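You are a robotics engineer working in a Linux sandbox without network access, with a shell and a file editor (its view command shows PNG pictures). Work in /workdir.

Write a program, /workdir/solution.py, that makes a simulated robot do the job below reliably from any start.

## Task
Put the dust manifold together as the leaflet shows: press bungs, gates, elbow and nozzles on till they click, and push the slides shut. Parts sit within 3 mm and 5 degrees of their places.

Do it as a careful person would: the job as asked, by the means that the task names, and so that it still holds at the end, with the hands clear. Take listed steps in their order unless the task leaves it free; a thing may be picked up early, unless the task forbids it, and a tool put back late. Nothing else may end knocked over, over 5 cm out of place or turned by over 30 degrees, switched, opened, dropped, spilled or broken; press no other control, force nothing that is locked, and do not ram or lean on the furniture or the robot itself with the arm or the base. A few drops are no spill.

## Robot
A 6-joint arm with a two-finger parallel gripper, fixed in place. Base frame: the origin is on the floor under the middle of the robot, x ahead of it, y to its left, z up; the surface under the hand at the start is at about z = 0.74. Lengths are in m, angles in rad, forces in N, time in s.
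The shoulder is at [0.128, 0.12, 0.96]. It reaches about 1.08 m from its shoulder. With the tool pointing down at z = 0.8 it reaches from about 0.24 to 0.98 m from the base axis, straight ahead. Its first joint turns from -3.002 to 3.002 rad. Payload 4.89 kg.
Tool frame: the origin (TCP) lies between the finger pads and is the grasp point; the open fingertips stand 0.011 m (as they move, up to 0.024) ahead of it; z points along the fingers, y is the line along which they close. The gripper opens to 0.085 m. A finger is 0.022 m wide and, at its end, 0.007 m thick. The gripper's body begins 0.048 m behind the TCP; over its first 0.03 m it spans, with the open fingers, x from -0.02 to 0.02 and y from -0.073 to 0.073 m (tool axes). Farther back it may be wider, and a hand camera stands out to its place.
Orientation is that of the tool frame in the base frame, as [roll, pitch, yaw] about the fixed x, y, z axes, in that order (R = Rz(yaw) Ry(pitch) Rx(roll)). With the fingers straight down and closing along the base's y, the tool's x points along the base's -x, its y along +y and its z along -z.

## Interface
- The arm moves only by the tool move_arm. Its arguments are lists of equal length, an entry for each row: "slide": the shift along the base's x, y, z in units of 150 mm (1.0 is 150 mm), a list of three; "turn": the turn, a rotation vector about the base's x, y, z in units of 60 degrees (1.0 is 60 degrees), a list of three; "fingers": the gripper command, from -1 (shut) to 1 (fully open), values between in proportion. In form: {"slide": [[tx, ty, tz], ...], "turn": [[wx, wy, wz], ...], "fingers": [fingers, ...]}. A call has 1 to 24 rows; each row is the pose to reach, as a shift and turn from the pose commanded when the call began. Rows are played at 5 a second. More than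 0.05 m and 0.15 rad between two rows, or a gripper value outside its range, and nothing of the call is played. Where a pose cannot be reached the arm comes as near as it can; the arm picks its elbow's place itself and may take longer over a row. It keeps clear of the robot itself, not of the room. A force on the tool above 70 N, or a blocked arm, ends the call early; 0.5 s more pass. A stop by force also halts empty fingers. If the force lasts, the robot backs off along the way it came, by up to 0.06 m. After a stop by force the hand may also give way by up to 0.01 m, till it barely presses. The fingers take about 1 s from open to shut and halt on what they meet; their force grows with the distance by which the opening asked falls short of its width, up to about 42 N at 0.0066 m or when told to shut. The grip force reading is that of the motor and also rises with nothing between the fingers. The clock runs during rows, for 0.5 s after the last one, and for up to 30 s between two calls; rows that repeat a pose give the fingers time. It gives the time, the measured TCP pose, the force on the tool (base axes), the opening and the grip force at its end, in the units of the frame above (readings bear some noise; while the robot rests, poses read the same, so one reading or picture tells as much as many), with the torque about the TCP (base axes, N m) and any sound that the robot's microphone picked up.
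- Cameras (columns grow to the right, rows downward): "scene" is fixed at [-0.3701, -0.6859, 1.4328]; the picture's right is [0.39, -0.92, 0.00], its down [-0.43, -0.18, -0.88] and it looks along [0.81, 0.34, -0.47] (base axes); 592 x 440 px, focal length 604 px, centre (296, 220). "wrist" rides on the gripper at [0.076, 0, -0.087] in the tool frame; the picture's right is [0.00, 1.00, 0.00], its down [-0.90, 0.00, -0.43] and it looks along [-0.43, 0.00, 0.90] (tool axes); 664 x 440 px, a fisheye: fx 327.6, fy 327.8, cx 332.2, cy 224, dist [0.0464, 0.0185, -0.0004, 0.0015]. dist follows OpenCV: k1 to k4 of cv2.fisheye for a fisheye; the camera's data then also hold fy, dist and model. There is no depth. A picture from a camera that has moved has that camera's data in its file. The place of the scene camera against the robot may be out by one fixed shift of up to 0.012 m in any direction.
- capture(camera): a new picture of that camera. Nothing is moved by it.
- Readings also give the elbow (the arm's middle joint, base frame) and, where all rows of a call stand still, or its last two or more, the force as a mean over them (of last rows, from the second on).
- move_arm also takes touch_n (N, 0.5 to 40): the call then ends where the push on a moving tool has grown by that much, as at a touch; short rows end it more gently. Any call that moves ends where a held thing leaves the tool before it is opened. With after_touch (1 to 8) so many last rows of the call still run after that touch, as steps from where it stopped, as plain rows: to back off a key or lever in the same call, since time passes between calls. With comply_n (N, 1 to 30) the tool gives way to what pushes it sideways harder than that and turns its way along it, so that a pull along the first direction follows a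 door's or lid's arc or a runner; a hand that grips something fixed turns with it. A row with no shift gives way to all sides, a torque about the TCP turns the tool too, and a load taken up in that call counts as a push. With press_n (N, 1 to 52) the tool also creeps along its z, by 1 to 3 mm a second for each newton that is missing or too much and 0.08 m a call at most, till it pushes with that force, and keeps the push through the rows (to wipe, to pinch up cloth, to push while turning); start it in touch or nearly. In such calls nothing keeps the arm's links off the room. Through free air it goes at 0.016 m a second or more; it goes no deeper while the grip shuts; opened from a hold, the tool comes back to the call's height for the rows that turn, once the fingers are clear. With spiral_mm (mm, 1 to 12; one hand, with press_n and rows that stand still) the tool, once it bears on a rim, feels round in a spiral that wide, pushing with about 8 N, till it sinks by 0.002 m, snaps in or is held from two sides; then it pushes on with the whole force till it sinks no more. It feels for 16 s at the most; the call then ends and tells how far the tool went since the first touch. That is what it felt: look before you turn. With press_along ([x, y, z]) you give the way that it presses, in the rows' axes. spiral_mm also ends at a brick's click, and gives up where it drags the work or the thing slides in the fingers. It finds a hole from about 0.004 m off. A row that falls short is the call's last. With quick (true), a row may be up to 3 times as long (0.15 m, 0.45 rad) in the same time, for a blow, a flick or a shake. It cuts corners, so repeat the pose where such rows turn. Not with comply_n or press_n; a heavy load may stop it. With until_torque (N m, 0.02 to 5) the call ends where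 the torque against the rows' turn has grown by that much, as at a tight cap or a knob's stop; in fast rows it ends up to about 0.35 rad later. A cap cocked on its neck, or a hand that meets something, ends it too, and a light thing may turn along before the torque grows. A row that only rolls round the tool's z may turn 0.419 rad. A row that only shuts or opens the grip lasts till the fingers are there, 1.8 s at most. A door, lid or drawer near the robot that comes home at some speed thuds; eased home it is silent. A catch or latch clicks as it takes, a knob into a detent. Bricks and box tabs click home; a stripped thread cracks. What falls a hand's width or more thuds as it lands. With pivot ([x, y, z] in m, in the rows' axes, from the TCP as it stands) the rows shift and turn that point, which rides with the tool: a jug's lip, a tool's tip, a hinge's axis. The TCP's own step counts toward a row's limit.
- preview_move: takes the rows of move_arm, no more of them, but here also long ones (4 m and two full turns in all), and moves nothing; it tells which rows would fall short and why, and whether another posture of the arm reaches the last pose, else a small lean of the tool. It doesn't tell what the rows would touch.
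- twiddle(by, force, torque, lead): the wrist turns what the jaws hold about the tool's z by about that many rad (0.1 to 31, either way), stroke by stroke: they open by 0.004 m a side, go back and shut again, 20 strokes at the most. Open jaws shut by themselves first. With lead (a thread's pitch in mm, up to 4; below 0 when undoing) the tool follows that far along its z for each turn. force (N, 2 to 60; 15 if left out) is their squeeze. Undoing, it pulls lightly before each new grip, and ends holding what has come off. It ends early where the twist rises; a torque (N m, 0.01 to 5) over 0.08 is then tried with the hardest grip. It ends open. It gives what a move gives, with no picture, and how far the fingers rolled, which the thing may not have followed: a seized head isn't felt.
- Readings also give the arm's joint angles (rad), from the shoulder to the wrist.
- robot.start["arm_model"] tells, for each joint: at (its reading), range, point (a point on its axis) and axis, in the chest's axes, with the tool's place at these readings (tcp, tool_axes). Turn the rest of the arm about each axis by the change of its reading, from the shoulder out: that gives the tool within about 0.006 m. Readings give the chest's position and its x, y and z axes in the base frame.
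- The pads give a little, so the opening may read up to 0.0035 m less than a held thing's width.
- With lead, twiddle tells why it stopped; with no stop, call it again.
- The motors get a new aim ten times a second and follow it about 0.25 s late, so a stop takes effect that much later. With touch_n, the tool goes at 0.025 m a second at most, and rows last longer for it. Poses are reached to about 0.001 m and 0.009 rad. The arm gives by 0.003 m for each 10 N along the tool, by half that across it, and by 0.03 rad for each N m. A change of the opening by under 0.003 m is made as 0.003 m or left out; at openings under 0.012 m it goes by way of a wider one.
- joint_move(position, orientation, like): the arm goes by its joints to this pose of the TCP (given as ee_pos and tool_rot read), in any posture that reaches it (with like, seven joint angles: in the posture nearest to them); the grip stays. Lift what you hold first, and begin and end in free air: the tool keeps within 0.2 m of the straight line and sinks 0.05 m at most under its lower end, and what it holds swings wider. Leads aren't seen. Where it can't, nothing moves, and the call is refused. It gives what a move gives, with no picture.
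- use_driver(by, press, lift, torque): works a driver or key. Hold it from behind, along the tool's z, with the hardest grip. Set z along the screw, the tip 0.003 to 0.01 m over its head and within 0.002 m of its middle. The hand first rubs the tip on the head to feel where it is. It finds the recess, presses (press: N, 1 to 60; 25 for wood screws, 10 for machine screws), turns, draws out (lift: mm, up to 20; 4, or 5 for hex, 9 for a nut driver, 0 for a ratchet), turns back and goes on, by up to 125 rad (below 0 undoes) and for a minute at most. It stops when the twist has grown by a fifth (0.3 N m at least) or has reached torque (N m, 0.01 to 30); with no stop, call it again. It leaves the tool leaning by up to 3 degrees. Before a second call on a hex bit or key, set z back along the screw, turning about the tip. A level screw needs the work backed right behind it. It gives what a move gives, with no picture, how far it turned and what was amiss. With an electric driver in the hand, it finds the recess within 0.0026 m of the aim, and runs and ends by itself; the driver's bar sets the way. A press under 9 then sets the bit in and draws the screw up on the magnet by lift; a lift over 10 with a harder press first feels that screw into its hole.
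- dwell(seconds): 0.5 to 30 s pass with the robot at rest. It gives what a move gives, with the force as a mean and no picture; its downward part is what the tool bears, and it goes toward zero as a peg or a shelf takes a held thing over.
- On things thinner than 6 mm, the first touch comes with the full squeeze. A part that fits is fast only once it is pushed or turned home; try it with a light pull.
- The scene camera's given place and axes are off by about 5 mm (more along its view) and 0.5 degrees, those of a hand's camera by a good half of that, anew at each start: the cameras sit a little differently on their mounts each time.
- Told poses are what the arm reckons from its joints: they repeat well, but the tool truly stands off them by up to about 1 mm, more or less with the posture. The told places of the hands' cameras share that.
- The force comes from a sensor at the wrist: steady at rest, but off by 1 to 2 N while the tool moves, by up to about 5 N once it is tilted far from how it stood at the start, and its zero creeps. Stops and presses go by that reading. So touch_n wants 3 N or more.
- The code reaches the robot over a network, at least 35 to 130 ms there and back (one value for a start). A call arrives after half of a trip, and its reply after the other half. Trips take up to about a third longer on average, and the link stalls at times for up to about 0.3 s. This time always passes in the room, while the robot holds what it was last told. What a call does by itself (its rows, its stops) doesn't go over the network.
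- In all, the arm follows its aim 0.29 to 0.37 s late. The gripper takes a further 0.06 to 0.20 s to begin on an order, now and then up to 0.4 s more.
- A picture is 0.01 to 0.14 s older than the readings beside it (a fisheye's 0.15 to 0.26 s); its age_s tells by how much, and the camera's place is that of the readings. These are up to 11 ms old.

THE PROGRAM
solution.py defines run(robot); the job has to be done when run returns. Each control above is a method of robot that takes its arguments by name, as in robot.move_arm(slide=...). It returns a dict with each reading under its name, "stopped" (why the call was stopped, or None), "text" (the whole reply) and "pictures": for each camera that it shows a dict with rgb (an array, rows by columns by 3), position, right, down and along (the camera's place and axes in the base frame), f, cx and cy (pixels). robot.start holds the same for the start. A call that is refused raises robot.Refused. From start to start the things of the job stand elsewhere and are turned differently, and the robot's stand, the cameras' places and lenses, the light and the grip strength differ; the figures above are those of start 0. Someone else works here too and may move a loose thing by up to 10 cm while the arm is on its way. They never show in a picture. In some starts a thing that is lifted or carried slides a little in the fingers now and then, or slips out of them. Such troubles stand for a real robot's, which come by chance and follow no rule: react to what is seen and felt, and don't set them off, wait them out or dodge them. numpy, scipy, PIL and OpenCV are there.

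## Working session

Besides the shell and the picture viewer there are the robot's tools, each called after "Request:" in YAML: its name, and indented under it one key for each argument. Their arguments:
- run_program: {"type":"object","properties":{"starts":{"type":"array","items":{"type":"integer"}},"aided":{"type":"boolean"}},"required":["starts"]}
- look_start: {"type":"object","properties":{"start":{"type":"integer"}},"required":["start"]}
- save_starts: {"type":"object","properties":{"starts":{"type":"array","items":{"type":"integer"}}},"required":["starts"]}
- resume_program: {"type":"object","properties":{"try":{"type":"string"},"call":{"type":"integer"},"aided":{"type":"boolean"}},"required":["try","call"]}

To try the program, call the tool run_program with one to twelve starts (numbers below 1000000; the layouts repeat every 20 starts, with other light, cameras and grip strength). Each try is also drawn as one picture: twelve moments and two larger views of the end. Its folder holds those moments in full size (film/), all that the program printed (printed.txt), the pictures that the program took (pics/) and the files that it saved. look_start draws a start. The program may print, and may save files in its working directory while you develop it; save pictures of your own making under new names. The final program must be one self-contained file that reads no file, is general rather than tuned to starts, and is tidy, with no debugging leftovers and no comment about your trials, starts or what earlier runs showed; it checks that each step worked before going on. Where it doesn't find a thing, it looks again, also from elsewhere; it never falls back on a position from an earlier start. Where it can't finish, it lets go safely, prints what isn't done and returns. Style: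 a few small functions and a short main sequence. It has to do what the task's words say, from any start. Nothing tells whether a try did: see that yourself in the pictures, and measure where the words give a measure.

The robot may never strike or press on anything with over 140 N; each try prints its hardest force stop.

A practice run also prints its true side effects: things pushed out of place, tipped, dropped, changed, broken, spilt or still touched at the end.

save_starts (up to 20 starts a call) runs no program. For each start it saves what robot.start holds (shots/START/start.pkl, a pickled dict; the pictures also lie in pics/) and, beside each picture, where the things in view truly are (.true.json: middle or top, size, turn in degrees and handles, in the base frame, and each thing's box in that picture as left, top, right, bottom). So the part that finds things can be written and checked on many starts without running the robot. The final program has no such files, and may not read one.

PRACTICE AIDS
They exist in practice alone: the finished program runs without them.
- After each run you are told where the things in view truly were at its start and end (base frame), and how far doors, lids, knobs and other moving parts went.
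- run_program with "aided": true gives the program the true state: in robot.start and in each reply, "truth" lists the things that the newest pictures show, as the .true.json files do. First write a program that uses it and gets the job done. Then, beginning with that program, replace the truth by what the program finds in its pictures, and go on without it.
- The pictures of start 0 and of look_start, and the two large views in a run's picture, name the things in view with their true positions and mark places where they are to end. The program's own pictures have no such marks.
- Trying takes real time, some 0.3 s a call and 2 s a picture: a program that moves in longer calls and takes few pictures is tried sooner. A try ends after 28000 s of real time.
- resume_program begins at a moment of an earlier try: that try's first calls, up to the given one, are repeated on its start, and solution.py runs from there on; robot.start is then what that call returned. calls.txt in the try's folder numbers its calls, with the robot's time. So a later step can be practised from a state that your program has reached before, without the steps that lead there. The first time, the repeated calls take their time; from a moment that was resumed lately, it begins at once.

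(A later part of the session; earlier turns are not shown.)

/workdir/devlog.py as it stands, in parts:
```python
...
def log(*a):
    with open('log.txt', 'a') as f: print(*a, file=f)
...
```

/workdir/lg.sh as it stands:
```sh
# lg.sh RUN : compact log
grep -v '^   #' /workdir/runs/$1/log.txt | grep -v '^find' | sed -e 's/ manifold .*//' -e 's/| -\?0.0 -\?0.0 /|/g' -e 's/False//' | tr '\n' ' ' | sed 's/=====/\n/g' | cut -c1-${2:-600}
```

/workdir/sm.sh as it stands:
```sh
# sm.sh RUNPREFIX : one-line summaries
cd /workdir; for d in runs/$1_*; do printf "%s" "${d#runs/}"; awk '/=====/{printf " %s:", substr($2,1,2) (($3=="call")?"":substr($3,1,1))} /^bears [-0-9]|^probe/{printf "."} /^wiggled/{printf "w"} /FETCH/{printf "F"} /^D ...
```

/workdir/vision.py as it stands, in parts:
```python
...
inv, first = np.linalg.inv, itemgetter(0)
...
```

```bash
cd /workdir && sh sm.sh 038; for r in runs/038_*; do echo "== $r"; sh lg.sh ${r#runs/} 2600 | grep -E '^ ?slide' | sed -e 's/probe [-0-9. ]*\[/p[/g' | cut -c1-1500; done
```

```text
038_start0 bu:. bu:. ri:. ri:. ri:. ri:.(0.44)(0.41)D reg:. blg:. yeg:. el:. sl:XTp-6.7p-6.8p-6.4T.p-1.1(0.64) sl:XTp-7.3p-6.7p-6.7T.........................T.p-0.9(0.6) sl:XTp-6.7p-7.1p-6.8T.p-0.9(0.67)
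038_start15 bu:.w bu:. ri:T.... ri:. ri:. ri:TR.(0.54)(0.47)D reg:. blg:. yeg:F. el:. sl:XTp-7.2p-6.4p-6.5T.........................T..p-1.1(0.6) sl:FXT.p-0.9(0.62) sl:FXTF.p-0.9(0.53)
038_start3 bu:. bu:.w ri:. ri:. ri:. ri:. reg:. blg:. yeg:T. el:. sl:Tp-6.8p-6.7p-6.9TXTp-7.6p-6.6p-7.3T sl:Tp-6.7p-7.5p-7.4T.p-1.2(0.62) sl:XTp-6.7p-7.5p-7.4T.........................T.p-1.2(0.6)
038_start4 bu:. bu:. ri:. ri:. ri:. ri:. reg:. blg:. yeg:F. el:. sl:XTp-7.2p-7.1p-6.6TF.p-1.6(0.6) sl:FXT.p-0.7(0.78) sl:XTp-6.8p-6.9p-7.1T..........p-1.7(0.64)
038_start5 bu:T. bu:.w ri:. ri:. ri:.(0.62)(0.51)D ri:.(0.56)(0.54)D reg:. blg:. yeg:. el:. sl:XTp-7.2p-6.6p-6.8T...........p-2.2(0.62) sl:XTp-7.0p-6.6p-6.6T.p-0.7(0.64) sl:XTp-7.6p-6.6p-6.8T.!.!.!.!.!.!.!!.!.!.!.!!p-2.1!D(0.62)
038_start7 bu:. bu:. ri:. ri:. ri:. ri:. reg:. blg:. yeg:. el:. sl:XTp-6.7p-6.7p-7.0T......!.!.!.!.!.!.!.!.!.!.!.!.!.!.!.!.!.!.!.!TD.....p-0.3 sl:XTp-6.7p-7.3p-6.8T..!.!.!.!.!.!.!.!.!.!.!.!.!.!.!.!.!.!.!.!.!.!.!.!TD.p-0.2 sl:FTXTp-6.8p-6.6p-6.7TT
== runs/038_start0
 slide call 255 seat [-0.5 0.5 0.0 |0.2] 0.99 hover slide ['[-333.7 -175.9 -50.0 |0.3]'] grasp 0 room 92 over 27  near [-334.4 -176.6 -50.0 |-0.3] 0.84 DROP at [-160.6 -126.6 -20.4 | 0.1 0.2 0.2] TROUBLE dropped seat [-0.2 -0.1 0.0 |0.2] 0.99 pushed -6.7  pushed -6.8  pushed -6.4  TROUBLE it does not sit as it should seat [0.4 0.1 0.0 |0.0] 0.99 hover slide ['[-159.5 -133.3 -50.0 |10.4]'] grasp 0 room 71 over 27  near [-159.6 -133.8 -50.0 |10.4] 0.86 held [0.2 0.8 -0.3 | 1.2 0.0 -0.2] 0.93 p[0.0 -51.0 -0.4 | 0.0 -0.1 0.1]  fed [0.3 -28.6 -0.5 | -0.1 -0.1 0.1]  pushed -1.1  check [0.2 0.0 0.0 |0.2] 0.64 
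 slide call 332 seat [-0.0 0.0 0.0 |-0.2] 0.97 hover slide ['[-333.9 -71.1 -50.0 |0.2]'] grasp 0 room 92 over 27  near [-334.2 -70.5 -50.0 |-0.1] 0.95 DROP at [-42.1 -127.4 -20.4 | -0.0 -0.1 -0.1] TROUBLE dropped seat [-0.1 -0.2 0.0 |-0.0] 0.96 pushed -7.3  pushed -6.7  pushed -6.7  TROUBLE it does not sit as it should seat [-0.0 0.1 0.0 |-0.2] 0.99 hover slide ['[-42.9 -137.0 -50.0 |-5.2]'] grasp 0 room 77 over 27  near [-42.8 -137.4 -50.0 |-6.1] 0.57 held [-0.3 -2.1 3.8 | 3.2 -0.0 0.6] 0.85 p[0.2 -63.0 0.2 | 0.1 0.0 -0.2]  p[0.0 -63.0 0.9 | 0.1 0.0 -0.2]  p[0.1 -62.7 -1.1 | 0.1 0.0 -0.2]  p[1.4 -62.9 -0.1 | 0.1 0.0 -0.2]  p[-0.9 -62.8 -0.3 | 0.1 0.0 -0.2]  p[1.2 -62.9 0.8 | 0.1 0.0 -0.2]  p[0.8 -62.3 -1.4 | -0.2 0.0 -0.2]  p[-1.0 -63.2 0.7 | 0.2 -0.1 -0.1]  p[-0.8 -62.7 -1.2 | 0.2 -0.1 -0.1]  p[0.1 -62.9 2.0 | 0.2 -0.1 -0.1]  p[0.1 -59.8 -3.0 | -0.3 -0.1 -0.2]  p[2.0 -62.9 -0.0 | -0.1 -0.1 -0.2]  p[-1.9 -62.9 -0.1 | -0.1 -0.1 -0.2]  p[1.0 -63.2 1.4 | -0.1 -0.1 -0.2]  p[0.2 -61.5 -2.2 | -0.1 -0.1 -0.1]  p[-0.8 -62.9 1.7 | -0.1 -0.1 -0.2]  p[-0.6 -59.8 -3.1 | -0.2 -0.1 -0.2]  p[2.0 -63.1 0.8 | -0.1 -0.1 -0.2]  p[2.2 -62.9 -1.3 | -0.1 -0.1 -0.2]  p[-1.8 -63.1 1.1 | -0.1 -0.1 -0.2]  p[-1.2 -62.1 -1.5 | -0.1 -0.1 -0.3]  p[2.2 -62.9 2.2 | -0.1 -0.1 -0.2]  p[2.0 -63.1 -2.1 | -0.1 -0.1 -0.3]  p[-2.1 -63.1 1.8 | -0.2 -0.1 -0.1]  p[-0.7 -61.4 -2.3 | -0.1 -0.2 -0.4]  TROUBLE it does not enter its slot seat [-0.0 0.7 0.0 |-0.1] 0.99 hover slide ['[-333.5 33.8 -50.0 |-0.2]'] grasp 0 roo
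 slide call 519 seat [0.3 -0.4 0.0 |-0.4] 0.99 hover slide ['[84.4 -182.0 -50.0 |0.1]'] grasp 0 room 80 over 27  near [83.5 -182.5 -50.0 |0.2] 0.78 DROP at [83.9 -127.1 -20.3 | 0.0 0.1 -0.3] TROUBLE dropped seat [0.1 -0.2 0.0 |-0.4] 0.99 pushed -6.7  pushed -7.1  pushed -6.8  TROUBLE it does not sit as it should seat [-0.3 0.3 0.0 |-0.4] 0.99 hover slide ['[84.3 -127.3 -50.0 |-0.1]'] grasp 0 room 77 over 27  near [83.7 -128.2 -50.0 |-0.3] 0.74 held [0.0 0.8 -0.3 | 0.9 0.0 0.1] 0.95 p[-0.3 -51.4 0.2 | -0.2 -0.0 0.1]  fed [-0.3 -29.5 -0.4 | -0.2 -0.0 0.1]  pushed -0.9  check [0.0 0.8 0.0 |-0.6] 0.67 
== runs/038_start15
 slide call 344 seat [-0.5 -0.6 0.0 |-0.1] 0.99 hover slide ['[-335.0 -174.8 -50.0 |0.3]'] grasp 0 room 92 over 27  near [-335.8 -175.1 -50.0 |-0.1] 0.83 DROP at [-126.2 -127.6 -19.7 | 0.1 0.4 -0.1] TROUBLE dropped seat [-0.1 -0.1 0.0 |-0.3] 0.98 pushed -7.2  pushed -6.4  pushed -6.5  TROUBLE it does not sit as it should seat [0.0 0.2 0.0 |-0.2] 0.97 hover slide ['[-129.7 -133.2 -50.0 |-3.0]'] grasp 0 room 90 over 27  near [-130.3 -133.3 -50.0 |-5.2] 0.62 held [-0.6 -1.7 3.7 | 0.2 -0.0 -0.6] 0.7 p[-0.4 -61.3 0.6 | 0.1 -0.0 -0.3]  p[-0.0 -61.5 1.5 | 0.1 -0.0 -0.3]  p[-0.2 -61.5 -0.4 | 0.1 -0.0 -0.2]  p[0.9 -61.3 0.5 | 0.1 -0.0 -0.3]  p[-1.0 -61.1 0.7 | 0.1 -0.0 -0.3]  p[1.2 -61.2 1.7 | 0.0 -0.1 -0.3]  p[0.8 -61.6 -0.4 | -0.1 -0.1 0.1]  p[-1.0 -61.1 1.5 | -0.1 -0.1 0.1]  p[-1.1 -61.4 -0.5 | -0.1 -0.1 0.1]  p[-0.1 -61.6 2.6 | -0.1 -0.1 0.1]  p[-0.3 -61.4 -1.5 | -0.1 -0.1 0.1]  p[1.9 -61.5 0.5 | -0.1 -0.1 0.1]  p[-2.0 -61.4 0.5 | -0.1 -0.1 0.1]  p[0.5 -61.5 2.3 | -0.1 -0.1 0.1]  p[0.6 -61.7 -1.9 | -0.1 -0.1 0.1]  p[-1.0 -61.6 2.4 | -0.1 -0.1 0.1]  p[-1.2 -61.5 -1.8 | -0.1 -0.1 0.1]  p[1.9 -61.6 1.4 | -0.1 -0.1 0.1]  p[1.7 -61.5 -0.6 | -0.1 -0.1 0.1]  p[-2.2 -61.5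 1.5 | -0.1 -0.1 0.1]  p[-2.0 -61.5 -0.6 | -0.1 -0.1 0.1]  p[1.8 -61.4 2.1 | -0.1 -0.1 0.1]  p[2.1 -61.5 -1.7 | -0.1 -0.1 0.1]  p[-2.0 -61.5 2.1 | -0.1 -0.1 0.1]  p[-2.4 -61.4 -1.8 | -0.1 -0.1 0.1]  TROUBLE it does not enter its slot seat [-0.4 1.8 0.0 |-0.4] 1.0 hover slide ['[2.1 -184.6 -50.0 |1.5]'] grasp 0 room 139 ov
 slide call 534 seat [-0.1 -0.4 0.0 |-0.3] 0.97 hover slide ['[-334.1 -70.6 -50.0 |0.2]'] grasp -18 room 107 over 35 FETCH near [-334.7 -69.8 -50.0 |0.4] 0.83 DROP at [-83.9 -185.7 -22.9 | -0.0 0.1 -0.0] TROUBLE dropped seat [0.3 0.0 0.0 |-0.2] 0.99 hover slide ['[-82.6 -193.9 -50.0 |-1.0]'] grasp 0 room 143 over 27  near [-82.7 -194.7 -50.0 |-1.0] 0.76 held [0.1 -0.1 0.0 | 0.2 0.0 0.0] 0.9 p[-0.3 -50.7 -0.3 | 0.1 -0.1 0.1]  fed [-0.1 -28.8 -0.4 | 0.1 -0.1 0.1]  pushed -0.9  check [0.0 0.2 0.0 |-0.1] 0.62 
 slide call 589 seat [-0.4 0.2 0.0 |-0.2] 0.99 hover slide ['[-334.4 34.4 -50.0 |0.1]'] grasp -18 room 65 over 35 FETCH near [-334.6 36.6 -50.0 |0.3] 0.67 DROP at [-334.9 -89.9 -21.9 | 0.0 -0.1 0.2] TROUBLE dropped seat [0.6 -0.4 0.0 |-0.2] 0.99 hover slide ['[-335.7 -101.8 -50.0 |-4.6]'] grasp -18 room 122 over 35 FETCH near [-336.0 -102.0 -50.0 |-4.5] 0.91 hover slide ['[-0.4 -185.6 -50.0 |-0.3]'] grasp 0 room 135 over 27  near [-1.1 -185.1 -50.0 |-0.4] 0.88 held [0.1 0.7 0.1 | 0.1 -0.0 0.1] 0.86 p[-0.0 -50.7 -0.2 | 0.0 0.1 -0.1]  fed [-0.3 -29.1 -0.5 | 0.1 -0.0 -0.1]  pushed -0.9  check [-0.6 0.4 0.0 |2.3] 0.53 
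== runs/038_start3
 slide call 269 seat [0.1 0.9 0.0 |0.1] 1.0 hover slide ['[-336.0 -174.8 -50.0 |0.1]'] grasp 0 room 92 over 27  near [-336.2 -175.5 -50.0 |-0.0] 0.95 TROUBLE the arm stopped in row 1: the held thing left the tool; the commanded pose is now the measured one seat [-0.2 -0.0 0.0 |-0.1] 0.97 pushed -6.8  pushed -6.7  pushed -6.9  TROUBLE it does not sit as it should seat [0.1 0.1 0.0 |0.1] 1.0 hover slide ['[-336.0 -179.1 -50.0 |-0.2]'] grasp 0 room 96 over 27  near [-336.5 -179.6 -50.0 |-0.4] 0.91 DROP at [-336.6 -178.8 -35.1 | -0.1 0.0 -0.4] TROUBLE dropped seat [-0.1 -0.0 0.0 |0.1] 0.99 pushed -7.6  pushed -6.6  pushed -7.3  TROUBLE it does not sit as it should 
 slide call 353 seat [0.1 -0.3 0.0 |-0.2] 0.95 hover slide ['[-336.2 -181.2 -50.0 |-0.1]'] grasp 0 room 99 over 27  near [-336.6 -181.0 -50.0 |-0.2] 0.82 TROUBLE it slipped out of the fingers seat [-0.0 0.1 0.0 |-0.1] 0.95 pushed -6.7  pushed -7.5  pushed -7.4  TROUBLE it does not sit as it should seat [0.4 -0.1 0.0 |0.0] 0.92 hover slide ['[-335.4 -185.8 -50.0 |1.1]'] grasp 0 room 103 over 27  near [-336.1 -185.9 -50.0 |0.8] 0.92 held [-0.0 -0.6 0.1 | 0.1 -0.0 -0.0] 0.82 p[-0.1 -50.9 -0.2 | -0.1 0.2 0.2]  fed [-0.1 -28.8 -0.2 | -0.2 0.1 0.2]  pushed -1.2  check [0.1 1.1 0.0 |0.5] 0.62 
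 slide call 436 seat [-0.5 0.2 0.0 |0.1] 0.98 hover slide ['[-335.2 -69.4 -50.0 |0.1]'] grasp 0 room 92 over 27  near [-335.3 -69.4 -50.0 |0.0] 0.94 DROP at [42.3 -127.3 -19.9 |0.0] TROUBLE dropped seat [-0.2 -0.2 0.0 |-0.1] 0.99 pushed -6.7  pushed -7.5  pushed -7.4  TROUBLE it does not sit as it should seat [0.6 -0.2 0.0 |-0.0] 0.98 hover slide ['[40.6 -135.6 -50.0 |-1.1]'] grasp 0 room 83 over 27  near [40.5 -136.0 -50.0 |-2.6] 0.6 held [-0.4 -3.0 4.4 | 0.5 -0.0 0.9] 0.75 p[0.4 -62.7 -0.4 | -0.1 0.1 0.1]  p[0.1 -62.8 0.5 | -0.1 0.1 0.1]  p[0.4 -62.9 -1.7 | -0.1 0.1 0.1]  p[1.3 -62.9 -0.6 | -0.1 0.1 0.1]  p[-0.6 -62.9 -0.3 | -0.3 0.1 0.1]  p[1.3 -62.9 0.4 | 0.1 0.0 0.1]  p[1.2 -62.9 -1.3 | 0.1 0.0 0.1]  p[-0.7 -62.7 0.6 | 0.1 0.0 0.1]  p[-0.9 -62.9 -1.5 | 0.1 0.0 0.1]  p[0.2 -62.6 1.3 | 0.1 0.0 0.1]  p[0.2 -62.7 -2.3 | 0.1 0.0 0.1]  p[2.4 -62.9 -0.5 | 0.1 0.0 0.1]  p[-2.1 -62.7 -0.6 | 0.1 0.0 0.1]  p[1.1 -62.8 1.8 | 0.1 0.0 0.1]  p[1.3 -62.7 -1.8 | 0.1 0.0 0.1]  p[-1.2 -62.6 1.6 | 0.1 0.0 0.1]  p[-0.9 -62.6 -2.3 | 0.1 0.0 0.1]  p[2.3 -62.9 1.0 | 0.1 0.0 0.1]  p[2.2 -62.7 -1.2 | 0.1 0.0 0.1]  p[-2.0 -62.9 1.0 | 0.1 0.0 0.1]  p[-2.1 -62.8 -1.0 | 0.1 0.0 0.1]  p[2.4 -62.8 2.1 | 0.1 0.0 0.1]  p[2.2 -62.8 -2.2 | 0.1 0.0 0.1]  p[-1.7 -62.6 1.5 | 0.1 0.0 0.1]  p[-1.7 -62.8 -2.1 | 0.1 0.0 0.1]  TROUBLE it does not enter its slot seat [0.2 0.8 0.0 |0.5] 0.99 hover slide ['[-84.2 -178.8 -50.0 |-0.7]'] grasp 0 room 128 over 27  near [-84.4 -179.3 -50.0 |-0.6] 0.95 held [-0.4 0.1 0.1 |
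== runs/038_start4
 slide call 265 seat [-0.4 0.9 0.0 |-0.1] 0.98 hover slide ['[-336.1 -173.3 -50.0 |-0.1]'] grasp 0 room 93 over 27  near [-336.4 -173.5 -50.0 |0.0] 0.91 DROP at [-156.8 -126.3 -19.8 | 0.2 0.4 0.0] TROUBLE dropped seat [0.5 0.1 0.0 |0.2] 1.0 pushed -7.2  pushed -7.1  pushed -6.6  TROUBLE it does not sit as it should seat [-0.4 0.1 0.0 |0.1] 0.98 hover slide ['[-335.4 -68.4 -50.0 |0.2]'] grasp -18 room 108 over 35 FETCH near [-335.6 -68.7 -50.0 |0.2] 0.82 hover slide ['[-1.0 -185.7 -50.0 |-0.4]'] grasp 0 room 94 over 27  near [-0.8 -186.4 -50.0 |-0.4] 0.74 held [-0.4 -0.1 0.2 |0.1] 0.85 p[-0.2 -51.5 -0.3 | 0.0 -0.1 0.0]  fed [-0.2 -29.4 -0.2 | -0.2 -0.0 -0.1]  pushed -1.6  check [-0.2 0.9 0.0 |3.3] 0.6 
 slide call 360 seat [0.3 -0.3 0.0 |-0.0] 0.95 hover slide ['[-334.9 37.6 -50.0 |0.1]'] grasp -18 room 65 over 35 FETCH near [-335.2 38.7 -50.0 |0.7] 0.73 DROP at [-0.2 -185.6 -22.1 | -0.1 0.0 -0.0] TROUBLE dropped seat [-0.5 0.5 0.0 |0.0] 0.97 hover slide ['[-1.3 -196.3 -50.0 |-5.6]'] grasp 0 room 98 over 27  near [-1.4 -195.2 -50.0 |-5.5] 0.94 held [-0.3 -2.0 0.2 | 0.2 0.0 -0.3] 0.9 p[-0.1 -51.1 -0.3 | -0.1 -0.0 -0.0]  fed [0.2 -29.0 -0.5 | -0.2 -0.0 -0.0]  pushed -0.7  check [0.6 0.4 0.0 |-0.9] 0.78 
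 slide call 415 seat [0.2 -0.8 0.0 |-0.3] 0.98 hover slide ['[-156.8 -129.8 -50.0 |3.7]'] grasp 0 room 71 over 27  near [-157.5 -129.7 -50.0 |3.4] 0.55 DROP at [8.9 -127.8 -20.1 | -0.1 0.1 -0.2] TROUBLE dropped seat [0.4 -0.1 0.0 |-0.3] 0.99 pushed -6.8  pushed -6.9  pushed -7.1  TROUBLE it does not sit as it should seat [-0.1 0.2 0.0 |-0.3] 1.0 hover slide ['[8.9 -128.5 -50.0 |2.3]'] grasp 0 room 80 over 27  near [8.4 -128.5 -50.0 |1.4] 0.55 held [0.4 -5.4 4.8 | -0.5 -0.0 0.6] 0.7 p[0.5 -62.0 0.5 | 0.0 0.1 -0.0]  p[0.0 -61.1 1.5 | 0.1 0.2 0.1]  p[-0.2 -62.1 -0.9 | 0.0 0.1 -0.0]  p[1.3 -61.9 0.3 | 0.0 0.1 -0.0]  p[-1.1 -61.9 0.4 | 0.0 0.1 -0.0]  p[1.1 -61.0 1.3 | 0.0 0.2 0.1]  p[0.9 -62.2 -1.0 | 0.0 0.1 0.1]  p[-0.7 -61.4 1.3 | 0.0 0.1 0.1]  p[-1.0 -62.2 -0.8 | 0.0 0.1 0.1]  p[0.5 -50.8 1.9 | 0.0 0.1 0.1]  fed [-0.3 -37.0 1.5 | 0.3 0.3 0.1]  pushed -1.7  check [-0.4 0.4 0.0 |1.3] 0.64 
== runs/038_start5
 slide call 283 seat [-0.4 0.8 0.0 |0.1] 0.99 hover slide ['[-334.6 -174.2 -50.0 |-0.1]'] grasp 0 room 92 over 27  near [-335.0 -174.7 -50.0 |-0.1] 0.79 DROP at [-126.3 -101.7 26.8 | -0.0 0.1 -0.1] TROUBLE dropped seat [-0.5 0.3 0.0 |0.1] 0.97 pushed -7.2  pushed -6.6  pushed -6.8  TROUBLE it does not sit as it should seat [0.5 -0.1 0.0 |0.5] 1.0 hover slide ['[-121.0 -121.0 -50.0 |4.4]'] grasp 0 room 70 over 27  near [-120.6 -119.2 -50.0 |4.0] 0.54 held [-0.5 -3.6 4.0 | 0.2 0.0 0.1] 0.75 p[-0.1 -60.4 0.1 | 0.1 -0.0 0.0]  p[-0.2 -59.6 0.5 | 0.1 -0.0 0.0]  p[-0.2 -57.9 -1.9 | 0.1 0.0 0.0]  p[0.8 -59.3 -0.1 | 0.1 -0.0 0.0]  p[-1.3 -58.6 -0.5 | -0.2 0.1 0.0]  p[0.8 -59.0 0.8 | -0.2 0.0 -0.1]  p[0.4 -57.6 -1.4 | -0.3 0.1 0.1]  p[-1.2 -59.0 1.2 | -0.3 0.1 -0.1]  p[-1.1 -56.8 -1.9 | -0.6 0.1 -0.1]  p[-0.6 -59.0 1.6 | -0.2 0.1 0.0]  p[-0.6 -50.6 -2.5 | -0.5 0.0 -0.0]  fed [-0.5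 -28.9 -3.0 | -0.0 -0.2 -0.1]  pushed -2.2  check [-0.3 1.3 0.0 |-0.1] 0.62 
 slide call 391 seat [-0.3 0.9 0.0 |-0.1] 0.99 hover slide ['[-333.6 -70.1 -50.0 |0.1]'] grasp 0 room 92 over 27  near [-334.2 -70.4 -50.0 |-0.1] 0.88 DROP at [-204.5 -125.6 -20.6 |-0.1] TROUBLE dropped seat [-0.1 -0.2 0.0 |-0.2] 0.98 pushed -7.0  pushed -6.6  pushed -6.6  TROUBLE it does not sit as it should seat [0.2 0.1 0.0 |-0.2] 0.99 hover slide ['[-204.2 -129.5 -50.0 |0.6]'] grasp 0 room 77 over 27  near [-204.7 -129.3 -50.0 |0.6] 0.87 held [0.5 -1.2 0.1 | 0.2 -0.0 0.5] 0.9 p[-0.0 -51.2 -0.4 | -0.2 0.1 -0.0]  fed [0.0 -29.5 -0.4 | -0.2 0.1 -0.0]  pushed -0.7  check [0.8 1.3 0.0 |-1.3] 0.64 
 slide call 468 seat [-0.0 -0.8 0.0 |-0.1] 0.98 hover slide ['[-333.9 35.6 -50.0 |-0.1]'] grasp 0 room 104 over 27  near [-334.0 35.8 -50.0 |-0.2] 0.95 DROP at [7.5 -127.3 -20.6 |-0.2] TROUBLE dropped seat [-0.1 0.0 0.0 |-0.1] 0.99 pushed -7.6  pushed -6.6  pushed -6.8  TROUBLE it does not sit as it should seat [-0.1 -0.1 0.0 |-0.1] 0.97 hover slide ['[8.3 -129.8 -50.0 |3.0]'] grasp 0 room 81 over 27  near [7.7 -129.6 -50.0 |1.6] 0.58 held [1.8 -12.8 3.0 | -0.5 -0.0 0.7] 0.8 p[-0.1 -61.5 -0.2 | 0.1 -0.0 0.0] pop p[0.0 -58.5 0.2 |-0.1] pop p[0.0 -55.8 -1.4 |-0.1] pop p[0.6 -60.1 -0.3 | -0.1 0.1 0.1] pop p[-1.5 -56.6 -0.2 | -0.3 0.1 0.1] pop p[1.3 -56.9 0.7 | -0.3 0.0 0.0] pop p[0.5 -51.8 -1.0 | -0.2 0.1 0.1] pop fed [0.2 -47.4 -0.8 | -0.2 0.1 0.1] pop p[-1.2 -56.0 0.2 | -0.3 0.1 0.1] pop p[-1.2 -55.8 -1.0 | -0.2 0.1 0.1] pop p[-0.8 -56.2 1.0 | -0.5 0.1 0.3] pop p[0.2 -51.2 -1.5 | 0.3 -0.0 -0.1] pop fed [0.2 -29.8 -0.8 | 0.3 -0.0 -0.2] pop pushed -2.1 pop pushed down [-0.9 0.4 -0.7 | 0.1 -0.1 -0.2] snap check [1.0 0.6 0.0 |0.7] 0.62 
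== runs/038_start7
 slide call 249 seat [-0.6 1.3 0.0 |0.3] 0.98 hover slide ['[-335.2 -69.3 -50.0 |0.0]'] grasp 0 room 19 over 27  near [-335.9 -69.2 -50.0 |-0.3] 0.96 DROP at [-126.2 -125.6 -20.6 | -0.1 -0.0 0.2] TROUBLE dropped seat [0.2 -0.1 0.0 |0.1] 0.99 pushed -6.7  pushed -6.7  pushed -7.0  TROUBLE it does not sit as it should seat [-0.2 0.1 0.0 |0.2] 0.98 hover slide ['[-127.2 -134.9 -50.0 |-0.4]'] grasp 0 room 94 over 27  near [-128.0 -135.2 -50.0 |0.0] 0.58 held [-0.3 -2.7 4.8 | 0.7 -0.0 -1.1] 0.75 p[-0.4 -63.2 0.1 | 0.1 0.3 -0.1]  p[0.3 -63.3 1.0 | 0.2 0.1 -0.1]  p[-0.0 -63.1 -1.0 | 0.2 0.1 -0.1]  p[1.3 -63.1 -0.3 | 0.2 0.1 -0.0]  p[-1.0 -63.1 -0.2 | 0.2 0.1 -0.1]  p[0.6 -62.7 0.4 | 0.3 0.1 0.0] pop p[1.6 -62.6 -1.2 | 0.2 0.1 0.0] popsnap p[-0.3 -62.6 0.7 | 0.2 0.1 0.0] popsnap p[-0.3 -62.7 -0.9 | 0.3 0.1 0.0] popsnap p[1.1 -62.5 2.0 | 0.2 0.1 0.0] popsnap p[1.1 -62.6 -2.2 | 0.2 0.1 0.0] popsnap p[2.9 -62.7 -0.2 | 0.2 0.1 0.0] popsnap p[-0.8 -62.7 -0.2 | 0.2 0.1 0.0] popsnap p[2.6 -62.7 1.7 | 0.2 0.1 -0.1] popsnap p[2.5 -62.6 -2.5 | 0.2 0.1 0.0] popsnap p[0.6 -62.6 1.6 | 0.2 0.1 0.0] popsnap p[1.0 -62.6 -2.1 | 0.2 0.1 0.0] popsnap p[3.8 -62.6 0.9 | 0.2 0.1 0.0] popsnap p[3.9 -62.6 -1.0 | 0.3 0.1 0.0] popsnap p[0.6 -62.6 1.1 | 0.2 0.1 -0.1] popsnap p[0.5 -62.5 -0.9 | 0.3 0.1 -0.1] popsnap p[4.5 -62.9 1.7 | 0.2 0.1 -0.1] popsnap p[4.7 -62.6 -1.8 | 0.2 0.1 0.0] popsnap p[0.7 -62.6 1.8 | 0.2 0.1 -0.1] popsnap p[0.9 -62.5 -2.5 | 0.2 0.1 0.0] popsnap TROUBLE it does not enter its slot pus
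 slide call 453 seat [-0.3 -0.7 0.0 |-0.5] 0.89 hover slide ['[-335.6 -175.1 -50.0 |0.3]'] grasp 0 room 124 over 27  near [-336.1 -173.6 -50.0 |-0.2] 0.8 DROP at [-42.9 -103.0 26.6 |-0.8] TROUBLE dropped seat [0.4 -0.1 0.0 |-0.4] 0.93 pushed -6.7  pushed -7.3  pushed -6.8  TROUBLE it does not sit as it should seat [-0.2 0.2 0.0 |-0.2] 0.93 hover slide ['[-31.4 -135.5 -50.0 |15.7]'] grasp 0 room 65 over 27  near [-31.8 -135.8 -50.0 |14.2] 0.59 held [-0.7 -3.5 4.9 | 0.7 0.0 0.6] 0.82 p[-0.2 -64.3 -0.9 | 0.1 0.2 -0.2]  p[-0.3 -63.5 0.0 | -0.0 0.2 -0.1] pop p[-0.3 -63.6 -1.5 | -0.1 0.2 -0.2] popsnap p[0.8 -63.7 -0.8 | -0.0 -0.1 -0.2] popsnap p[-0.3 -63.5 -0.6 | -0.0 -0.2 -0.2] popsnappop p[0.5 -63.2 1.1 | -0.4 -0.0 0.1] popsnappop p[0.7 -61.9 -1.6 | -0.3 -0.0 0.1] popsnappop p[-1.0 -63.5 1.1 | -0.3 -0.0 -0.1] popsnappop p[-1.2 -61.6 -1.1 | -0.3 -0.0 0.1] popsnappop p[-0.2 -63.5 1.8 | -0.3 -0.1 0.1] popsnappop p[-0.1 -61.6 -2.8 | -0.0 -0.1 0.1] popsnappop p[2.3 -63.5 -0.2 | -0.0 -0.1 0.1] popsnappop p[-2.2 -63.0 -0.4 | -0.0 -0.1 0.1] popsnappop p[0.9 -63.1 2.0 | 0.1 -0.1 0.1] popsnappop p[0.7 -61.8 -2.7 |0.2] popsnappop p[-1.0 -63.2 1.8 | -0.0 -0.1 0.1] popsnappop p[-1.2 -56.3 -2.7 | -0.0 -0.1 0.1] popsnappop p[1.8 -63.3 0.9 | -0.0 -0.1 0.2] popsnappop p[1.1 -63.4 -0.7 | 0.1 -0.1 0.1] popsnappop p[-2.1 -63.0 0.9 | -0.0 -0.1 0.0] popsnappop p[-2.5 -63.0 -1.2 | -0.0 -0.1 0.1] popsnappop p[1.3 -63.0 1.6 | -0.0 -0.1 0.1] popsnappop p[1.4 -63.0 -2.5 | -0.0 -0.1 0.2] popsnappop p[-2.2 -
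 slide call 646 seat [0.1 -0.4 0.0 |0.4] 1.0 hover slide ['[-334.3 35.6 -50.0 |0.2]'] grasp -18 room 74 over 35 FETCH near [-334.8 36.0 -50.0 |0.2] 0.95 TROUBLE the arm stopped in row 6: the held thing left the tool; the commanded pose is now the measured one seat [-0.1 -0.2 0.0 |0.2] 0.99 hover slide ['[-335.7 -44.1 -50.0 |9.2]'] grasp 0 room 106 over 27  near [-336.1 -44.3 -50.0 |9.1] 0.94 DROP at [-335.9 -45.0 -35.2 |9.1] TROUBLE dropped seat [0.2 0.1 0.0 |0.1] 0.99 pushed -6.8  pushed -6.6  pushed -6.7  TROUBLE it does not sit as it should seat [0.2 -0.1 0.0 |0.1] 0.99 hover slide ['[-336.9 -46.3 -50.0 |7.9]'] grasp 0 room 108 over 27  near [-337.7 -45.8 -50.0 |7.7] 0.84 TROUBLE the arm stopped in row 4: the held thing left the tool; the commanded pose is now the measured one 
```

```bash
cd /workdir && cat > t18.py <<'E'
import glob,re,collections,numpy as np
near=collections.defaultdict(list); first=[]; held=[]
for f in glob.glob('runs/02[56]_*/log.txt')+glob.glob('runs/03[568]_*/log.txt'):
    name=None; n=0
    for l in open(f):
        if l.startswith('====='): name=l.split(' call')[0].split()[-1]
        if l.startswith('near'):
            m=re.findall(r'-?\d+\.?\d*',l); near[name].append((float(m[-1]),float(m[0]),float(m[1]),f.split('/')[1]))
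        if l.startswith('held') and name=='slide': h=l.strip()
        if l.startswith('probe') and '038' not in f:
            m=re.findall(r'-?\d+\.?\d*',l.split('[')[1]); 
            if float(m[1])<-55: first.append((float(m[1]),f.split('/')[1],h))
for k,v in near.items():
    s=np.array([x[0] for x in v]); print(k,len(s),np.percentile(s,[0,1,5,25,50]).round(2),[x for x in sorted(v)[:14] if x[0]<0.7])
for x in sorted(first): print(x)
E
python3 t18.py
```

```text
bung 102 [0.18 0.36 0.88 0.92 0.96] [(0.18, 335.5, -124.9, '026_start52'), (0.36, 333.6, -128.2, '036_start5'), (0.4, 333.7, -128.0, '038_start5')]
ring 220 [0.59 0.69 0.9  1.   1.  ] [(0.59, 33.5, -75.0, '035_start71'), (0.66, 131.6, -96.3, '035_start57'), (0.69, -37.2, -92.2, '025_start36')]
gate 147 [0.06 0.2  0.9  0.95 0.97] [(0.06, -244.5, -116.8, '026_start46'), (0.14, -244.3, -26.5, '026_start49'), (0.26, -244.0, 64.0, '035_start59'), (0.35, -244.5, -117.0, '025_start43')]
elbow 39 [0.89 0.9  0.91 0.92 0.95] []
slide 177 [0.06 0.1  0.58 0.75 0.82] [(0.06, -335.7, -175.0, '025_start44'), (0.06, -331.3, -181.0, '025_start32'), (0.11, -332.1, 34.1, '026_start53'), (0.25, -334.7, -70.3, '025_start39'), (0.31, -334.3, -73.3, '035_start66'), (0.54, -120.6, -119.2, '038_start5'), (0.55, -157.5, -129.7, '038_start4'), (0.55, 8.4, -128.5, '038_start4'), (0.57, -42.8, -137.4, '038_start0'), (0.58, -128.0, -135.2, '038_start7'), (0.58, 7.7, -129.6, '038_start5'), (0.59, -31.8, -135.8, '038_start7'), (0.6, 40.5, -136.0, '038_start3'), (0.62, -130.3, -133.3, '038_start15')]
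nozzle 101 [0.21 0.61 0.64 0.75 0.86] [(0.21, 244.4, 63.7, '035_start62'), (0.61, 244.8, -96.6, '026_start45'), (0.62, 246.0, -96.0, '035_start75'), (0.63, 243.8, -95.0, '025_start38'), (0.63, 244.6, -97.0, '035_start60'), (0.64, 246.0, -95.5, '035_start66'), (0.65, 244.7, 63.9, '035_start66'), (0.67, 245.7, -96.7, '035_start57'), (0.69, 244.2, 64.0, '025_start37')]
(-60.2, '026_start48', 'held [0.2 -1.5 -0.3 | -3.2 0.0 0.1] 0.84')
(-60.2, '035_start66', 'held [0.1 -2.1 0.1 | 0.2 0.0 -0.2] 0.85')
(-60.0, '035_start66', 'held [0.2 -1.7 0.2 | 0.2 -0.0 -0.3] 0.88')
(-59.9, '035_start66', 'held [0.1 -2.1 0.1 | 0.2 0.0 -0.2] 0.85')
(-59.5, '025_start38', 'held [-0.0 -1.6 -0.0 | 0.2 -0.0 -0.1] 0.85')
(-59.4, '035_start66', 'held [-0.3 -1.9 0.2 | 0.3 0.0 -0.5] 0.82')
(-59.4, '035_start66', 'held [0.1 -2.1 0.1 | 0.2 0.0 -0.2] 0.85')
(-59.3, '035_start57', 'held [-0.1 -0.6 0.4 | -0.0 -0.0 -0.3] 1.0')
(-59.2, '025_start38', 'held [-0.0 -1.6 -0.0 | 0.2 -0.0 -0.1] 0.85')
(-59.2, '035_start57', 'held [-0.1 -0.6 0.4 | -0.0 -0.0 -0.3] 1.0')
(-59.2, '035_start57', 'held [-0.1 -0.6 0.4 | -0.0 -0.0 -0.3] 1.0')
(-59.2, '035_start57', 'held [-0.1 -0.6 0.4 | -0.0 -0.0 -0.3] 1.0')
(-59.0, '035_start57', 'held [0.4 0.1 0.0 | 0.5 -0.0 0.2] 0.89')
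(-59.0, '035_start66', 'held [0.2 -1.7 0.2 | 0.2 -0.0 -0.3] 0.88')
(-58.9, '025_start38', 'held [0.1 -1.5 0.1 | 0.3 0.0 -0.2] 0.85')
(-58.9, '035_start57', 'held [-0.1 -0.6 0.4 | -0.0 -0.0 -0.3] 1.0')
(-58.9, '035_start75', 'held [-0.2 0.2 -0.4 | 0.3 0.0 -0.4] 0.93')
(-58.8, '025_start38', 'held [-0.0 -1.6 -0.0 | 0.2 -0.0 -0.1] 0.85')
(-58.8, '025_start38', 'held [0.1 -1.5 0.1 | 0.3 0.0 -0.2] 0.85')
(-58.8, '035_start57', 'held [-0.1 -0.6 0.4 | -0.0 -0.0 -0.3] 1.0')
(-58.8, '035_start66', 'held [-0.3 -1.9 0.2 | 0.3 0.0 -0.5] 0.82')
(-58.7, '026_start64', 'held [0.1 -0.3 0.0 | 0.1 -0.0 -0.2] 0.95')
(-58.7, '035_start57', 'held [-0.1 -0.6 0.4 | -0.0 -0.0 -0.3] 1.0')
(-58.7, '035_start57', 'held [0.4 -0.6 0.1 | 0.4 0.0 0.5] 0.8')
(-58.7, '035_start66', 'held [-0.3 -1.9 0.2 | 0.3 0.0 -0.5] 0.82')
(-58.6, '025_start35', 'held [0.3 -2.3 -0.4 | -1.2 0.0 0.0] 0.95')
(-58.6, '035_start57', 'held [-0.1 -0.6 0.4 | -0.0 -0.0 -0.3] 1.0')
(-58.5, '025_start36', 'held [0.0 0.1 -0.2 | 0.1 -0.0 0.3] 0.92')
(-58.5, '026_start52', 'held [-0.1 -1.2 -1.4 | -0.5 0.0 -0.5] 0.95')
(-58.5, '035_start56', 'held [-0.3 0.1 -0.0 | 0.2 0.0 -0.2] 0.93')
(-58.5, '035_start57', 'held [-0.1 -0.6 0.4 | -0.0 -0.0 -0.3] 1.0')
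(-58.5, '035_start60', 'held [0.0 -2.0 0.1 | 0.4 0.0 -0.2] 0.93')
(-58.4, '026_start55', 'held [0.1 0.6 0.0 | 0.1 -0.0 -0.3] 0.88')
(-58.3, '026_start55', 'held [-0.2 -0.6 -0.0 | 0.7 -0.0 0.2] 0.8')
(-58.3, '035_start56', 'held [-0.3 0.1 -0.0 | 0.2 0.0 -0.2] 0.93')
(-58.3, '035_start57', 'held [0.4 0.1 0.0 | 0.5 -0.0 0.2] 0.89')
(-58.3, '035_start57', 'held [0.4 0.1 0.0 | 0.5 -0.0 0.2] 0.89')
(-58.1, '035_start56', 'held [-0.3 0.1 -0.0 | 0.2 0.0 -0.2] 0.93')
(-58.0, '026_start55', 'held [0.1 0.6 0.0 | 0.1 -0.0 -0.3] 0.88')
(-57.9, '025_start39', 'held [-0.5 -0.4 0.3 | -0.7 0.0 -0.2] 0.95')
(-57.8, '026_start55', 'held [0.1 0.6 0.0 | 0.1 -0.0 -0.3] 0.88')
(-57.8, '026_start64', 'held [0.1 -0.3 0.0 | 0.1 -0.0 -0.2] 0.95')
(-57.5, '026_start55', 'held [-0.2 -0.6 -0.0 | 0.7 -0.0 0.2] 0.8')
(-57.5, '026_start55', 'held [0.1 0.6 0.0 | 0.1 -0.0 -0.3] 0.88')
(-57.5, '035_start75', 'held [-0.0 -1.0 0.6 | -0.7 0.0 -0.2] 0.91')
(-57.4, '026_start55', 'held [-0.2 -0.6 -0.0 | 0.7 -0.0 0.2] 0.8')
(-57.4, '026_start55', 'held [0.1 0.6 0.0 | 0.1 -0.0 -0.3] 0.88')
(-57.3, '026_start55', 'held [-0.2 -0.6 -0.0 | 0.7 -0.0 0.2] 0.8')
(-57.3, '026_start64', 'held [0.1 -0.3 0.0 | 0.1 -0.0 -0.2] 0.95')
(-57.0, '035_start56', 'held [-0.3 0.1 -0.0 | 0.2 0.0 -0.2] 0.93')
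(-57.0, '035_start66', 'held [0.2 -1.7 0.2 | 0.2 -0.0 -0.3] 0.88')
(-56.3, '025_start35', 'held [0.1 0.2 -0.0 | 0.1 -0.0 0.4] 0.95')
(-56.0, '026_start55', 'held [0.1 0.6 0.0 | 0.1 -0.0 -0.3] 0.88')
(-55.9, '025_start35', 'held [0.1 0.2 -0.0 | 0.1 -0.0 0.4] 0.95')
```

```bash
cd /workdir && awk '/^held \[1.8 -12.8/{f=1} f{print; n++} n>16{exit}' runs/038_start5/log.txt | cut -c1-200; echo; grep -n -B12 'held \[1.8 -12.8' runs/038_start5/log.txt | cut -c1-200; echo;  awk '/^held \[-0.3 -2.7 4.8/{f=1} f{print; n++} n>28{exit}' runs/038_start7/log.txt | cut -c1-200
```

```text
held [1.8 -12.8 3.0 | -0.5 -0.0 0.7] 0.8
   #532 t900 n5 [ 561.1 -236.5  858.4] off [ 0.1 -0.1  0.3] F [-0.5 -0.1 -0.5] w44.8/0 g28 s456    
   #533 t901 n3 [ 567.  -242.3  858. ] off [-0.2  0.3  0. ] F [-0.5 -0.6 -0.4] w44.8/0 g28 s464  pop  
   #534 t902 n12 [ 568.4 -243.6  857.8] off [ 0.1  0.1 -0.2] F [ 0.  -0.7 -0.7] w44.5/0 g28 s466 {'touch_n': 4}  row 5: the force on the tool changed by 
probe 0.0 0.0 [-0.1 -61.5 -0.2 | 0.1 -0.0 0.0] pop
   #535 t903 n1 [ 567.8 -242.5  857.5] off [ 0.5  0.2 -0.5] F [-0.3 -0.7 -0.6] w44.5/0 g28 s465    
   #536 t904 n2 [ 567.6 -242.5  858.3] off [ 0.3  0.2 -0.7] F [-0.4 -0.7 -0.5] w44.5/0 g28 s465    
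   #537 t906 n12 [ 570.5 -245.9  858.2] off [-0.  -0.  -0.8] F [-0.6 -0.8 -0.8] w44.5/0 g27 s469 {'touch_n': 4}  row 7: the force on the tool changed by 
probe 0.0 1.0 [0.0 -58.5 0.2 | -0.0 -0.0 -0.1] pop
   #538 t907 n1 [ 567.  -242.8  859. ] off [-0.3 -0.1  0. ] F [ 0.1 -0.9 -0.8] w44.5/0 g28 s465    
   #539 t908 n2 [ 566.9 -243.   857. ] off [-0.4 -0.3  0. ] F [ 0.1 -0.6 -0.9] w44.5/0 g28 s464    
   #540 t911 n12 [ 572.4 -247.8  856.6] off [-0.  -0.  -0.4] F [-0.5 -0.6 -0.9] w44.5/0 g27 s471 {'touch_n': 4}  row 9: the force on the tool changed by 
probe 0.0 -1.0 [0.0 -55.8 -1.4 | -0.0 -0.0 -0.1] pop
   #541 t912 n2 [ 567.1 -242.2  856.7] off [-0.2  0.5 -0.3] F [ 0.2 -0.8 -0.4] w44.5/0 g28 s464    
   #542 t913 n2 [ 567.  -243.5  857.8] off [ 0.4 -0.1 -0.2] F [ 0.3 -0.7 -0.8] w44.5/0 g27 s465    
   #543 t915 n12 [ 568.9 -245.2  857.7] off [ 0.3  0.3 -0.3] F [ 0.5 -0.5 -1.1] w44.5/0 g28 s467 {'touch_n': 4}  row 6: the force on the tool changed by 
probe 1.0 0.0 [0.6 -60.1 -0.3 | -0.1 0.1 0.1] pop

721-   #521 t885 n7 [ 553.1 -185.4  810.7] off [-0.4 -0.  -0.1] F [ 0.  -0.6  0.3] w64.4/64 g0 s420    
722-   #522 pic 108
723-near [7.7 -129.6 -50.0 | 0.0 0.0 1.6] 0.58
724-   #523 t886 n4 [ 554.7 -184.8  810.9] off [0.4 0.  0.1] F [-0.2 -0.5 -0.4] w56.3/56 g0 s421    
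725-   #524 t888 n7 [ 555.  -185.1  784.2] off [ 0.5 -0.2  0.1] F [-0.2 -0.4  0. ] w56.3/56 g0 s416 {'touch_n': 4}   
726-   #525 t890 n3 [ 555.1 -185.1  784.4] off [ 0.6 -0.2  0.3] F [-0.1 -0.3  0.1] w44.8/0 g29 s416    
727-   #526 t891 n2 [ 554.6 -184.9  813.6] off [ 0.1 -0.  -0.3] F [-0.6 -0.7 -0.8] w44.8/0 g29 s421    
728-   #527 t892 n2 [ 556.6 -186.2  813.6] off [ 0.2  0.2 -0.4] F [-0.5 -0.4 -0.3] w44.8/0 g28 s424    
729-   #528 t894 n2 [ 532.3 -210.4  814.1] off [-0.1  0.1  0.1] F [ 0.  -0.5 -0.3] w44.8/0 g29 s410    
730-   #529 t895 n3 [ 551.1 -229.   861.2] off [ 0.3 -0.3  0.2] F [-0.3 -0.8 -0.4] w44.8/0 g29 s448    
731-   #530 t896 n2 [ 551.1 -228.8  868.7] off [ 0.4 -0.1 -0.3] F [-0.1 -0.3 -0.7] w44.8/0 g28 s450    
732-   #531 pic 109
733:held [1.8 -12.8 3.0 | -0.5 -0.0 0.7] 0.8

held [-0.3 -2.7 4.8 | 0.7 -0.0 -1.1] 0.75
   #313 t559 n4 [ 741.2 -184.3  856.7] off [-0.3 -0.2 -0.1] F [-1.3  1.2  0.6] w44.3/0 g39 s610    
   #314 t560 n3 [ 747.4 -189.7  856.5] off [-0.6  0.6 -0.4] F [-3.2  3.8  0.9] w44.3/0 g38 s617    
   #315 t562 n12 [ 748.  -190.   856.9] off [0.2 0.2 0. ] F [-2.1  2.  -0.1] w44.3/0 g38 s618 {'touch_n': 4}  row 4: the force on the tool changed by 
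probe 0.0 0.0 [-0.4 -63.2 0.1 | 0.1 0.3 -0.1] 
   #316 t563 n1 [ 747.8 -190.1  856.8] off [-0.2  0.2 -0.1] F [-2.5  3.7  0.5] w44.3/0 g39 s618    
   #317 t564 n2 [ 747.3 -190.5  857.7] off [-0.7 -0.2 -0.2] F [-1.7  1.  -0.7] w44.3/0 g38 s617    
   #318 t565 n12 [ 747.5 -190.3  857.8] off [-0.2 -0.2 -0.1] F [-2.   1.1 -0.6] w44.3/0 g39 s618 {'touch_n': 4}  row 3: the force on the tool changed by 
probe 0.0 1.0 [0.3 -63.3 1.0 | 0.2 0.1 -0.1] 
   #319 t566 n1 [ 747.6 -190.3  857.8] off [-0.4  0.  -0.1] F [-1.9  1.1 -0.4] w44.3/0 g39 s618    
   #320 t568 n2 [ 747.8 -190.2  855.9] off [-0.2  0.1  0. ] F [-0.8  1.2 -0.3] w44.3/0 g39 s617    
   #321 t569 n12 [ 747.9 -190.2  855.8] off [ 0.   0.  -0.1] F [-1.6  1.4 -0.1] w44.3/0 g39 s618 {'touch_n': 4}  row 3: the force on the tool changed by 
probe 0.0 -1.0 [-0.0 -63.1 -1.0 | 0.2 0.1 -0.1] 
   #322 t570 n1 [ 747.9 -190.2  855.8] off [-0.1  0.1 -0.1] F [-1.2  1.4 -0.1] w44.3/0 g39 s618    
   #323 t571 n2 [ 746.8 -191.2  856.5] off [-0.5 -0.2 -0.4] F [-0.9  1.7 -0.2] w44.3/0 g38 s617    
   #324 t572 n12 [ 746.9 -191.1  856.5] off [-0.2 -0.2 -0.4] F [-1.3  1.4 -0.9] w44.3/0 g39 s617 {'touch_n': 4}  row 3: the force on the tool changed by 
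probe 1.0 0.0 [1.3 -63.1 -0.3 | 0.2 0.1 -0.0] 
   #325 t574 n1 [ 747.  -191.1  856.5] off [-0.3 -0.1 -0.4] F [-1.1  1.3 -0.5] w44.3/0 g38 s617    
   #326 t575 n2 [ 748.4 -189.6  856.6] off [-0.3  0.  -0.3] F [-3.4  1.   0.6] w44.3/0 g39 s618    
   #327 t576 n12 [ 748.5 -189.5  856.6] off [-0.  -0.  -0.3] F [-2.8  0.9 -0.1] w44.3/0 g38 s618 {'touch_n': 4}  row 4: the force on the tool changed by 
probe -1.0 0.0 [-1.0 -63.1 -0.2 | 0.2 0.1 -0.1] 
   #328 t577 n1 [ 748.5 -189.5  856.6] off [-0.2  0.1 -0.3] F [-2.7  0.6  0.1] w44.3/0 g39 s618    
   #329 t578 n2 [ 747.4 -190.5  857.3] off [ 0.1  0.5 -0.6] F [-2.8  3.2  0.5] w44.3/0 g39 s618    
   #330 t580 n12 [ 747.6 -190.9  857.2] off [ 0.2  0.2 -0.7] F [-1.1  0.4  0.5] w44.3/0 g39 s617 {'touch_n': 4} pop row 4: the force on the tool changed by 
probe 1.0 1.0 [0.6 -62.7 0.4 | 0.3 0.1 0.0] pop
   #331 t581 n1 [ 746.4 -192.1  857.3] off [-0.9 -1.1 -0.6] F [-0.8  0.2  0.4] w44.3/0 g39 s617  snap  
   #332 t582 n2 [ 746.6 -191.9  855.7] off [-0.7 -0.9 -0.2] F [-0.4 -0.1 -0.4] w44.3/0 g38 s616    
   #333 t584 n12 [ 747.1 -191.7  855.6] off [-0.4 -0.4 -0.3] F [-1.2  0.5 -0.2] w44.3/0 g38 s617 {'touch_n': 4}  row 4: the force on the tool changed by 
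probe 1.0 -1.0 [1.6 -62.6 -1.2 | 0.2 0.1 0.0] popsnap
```

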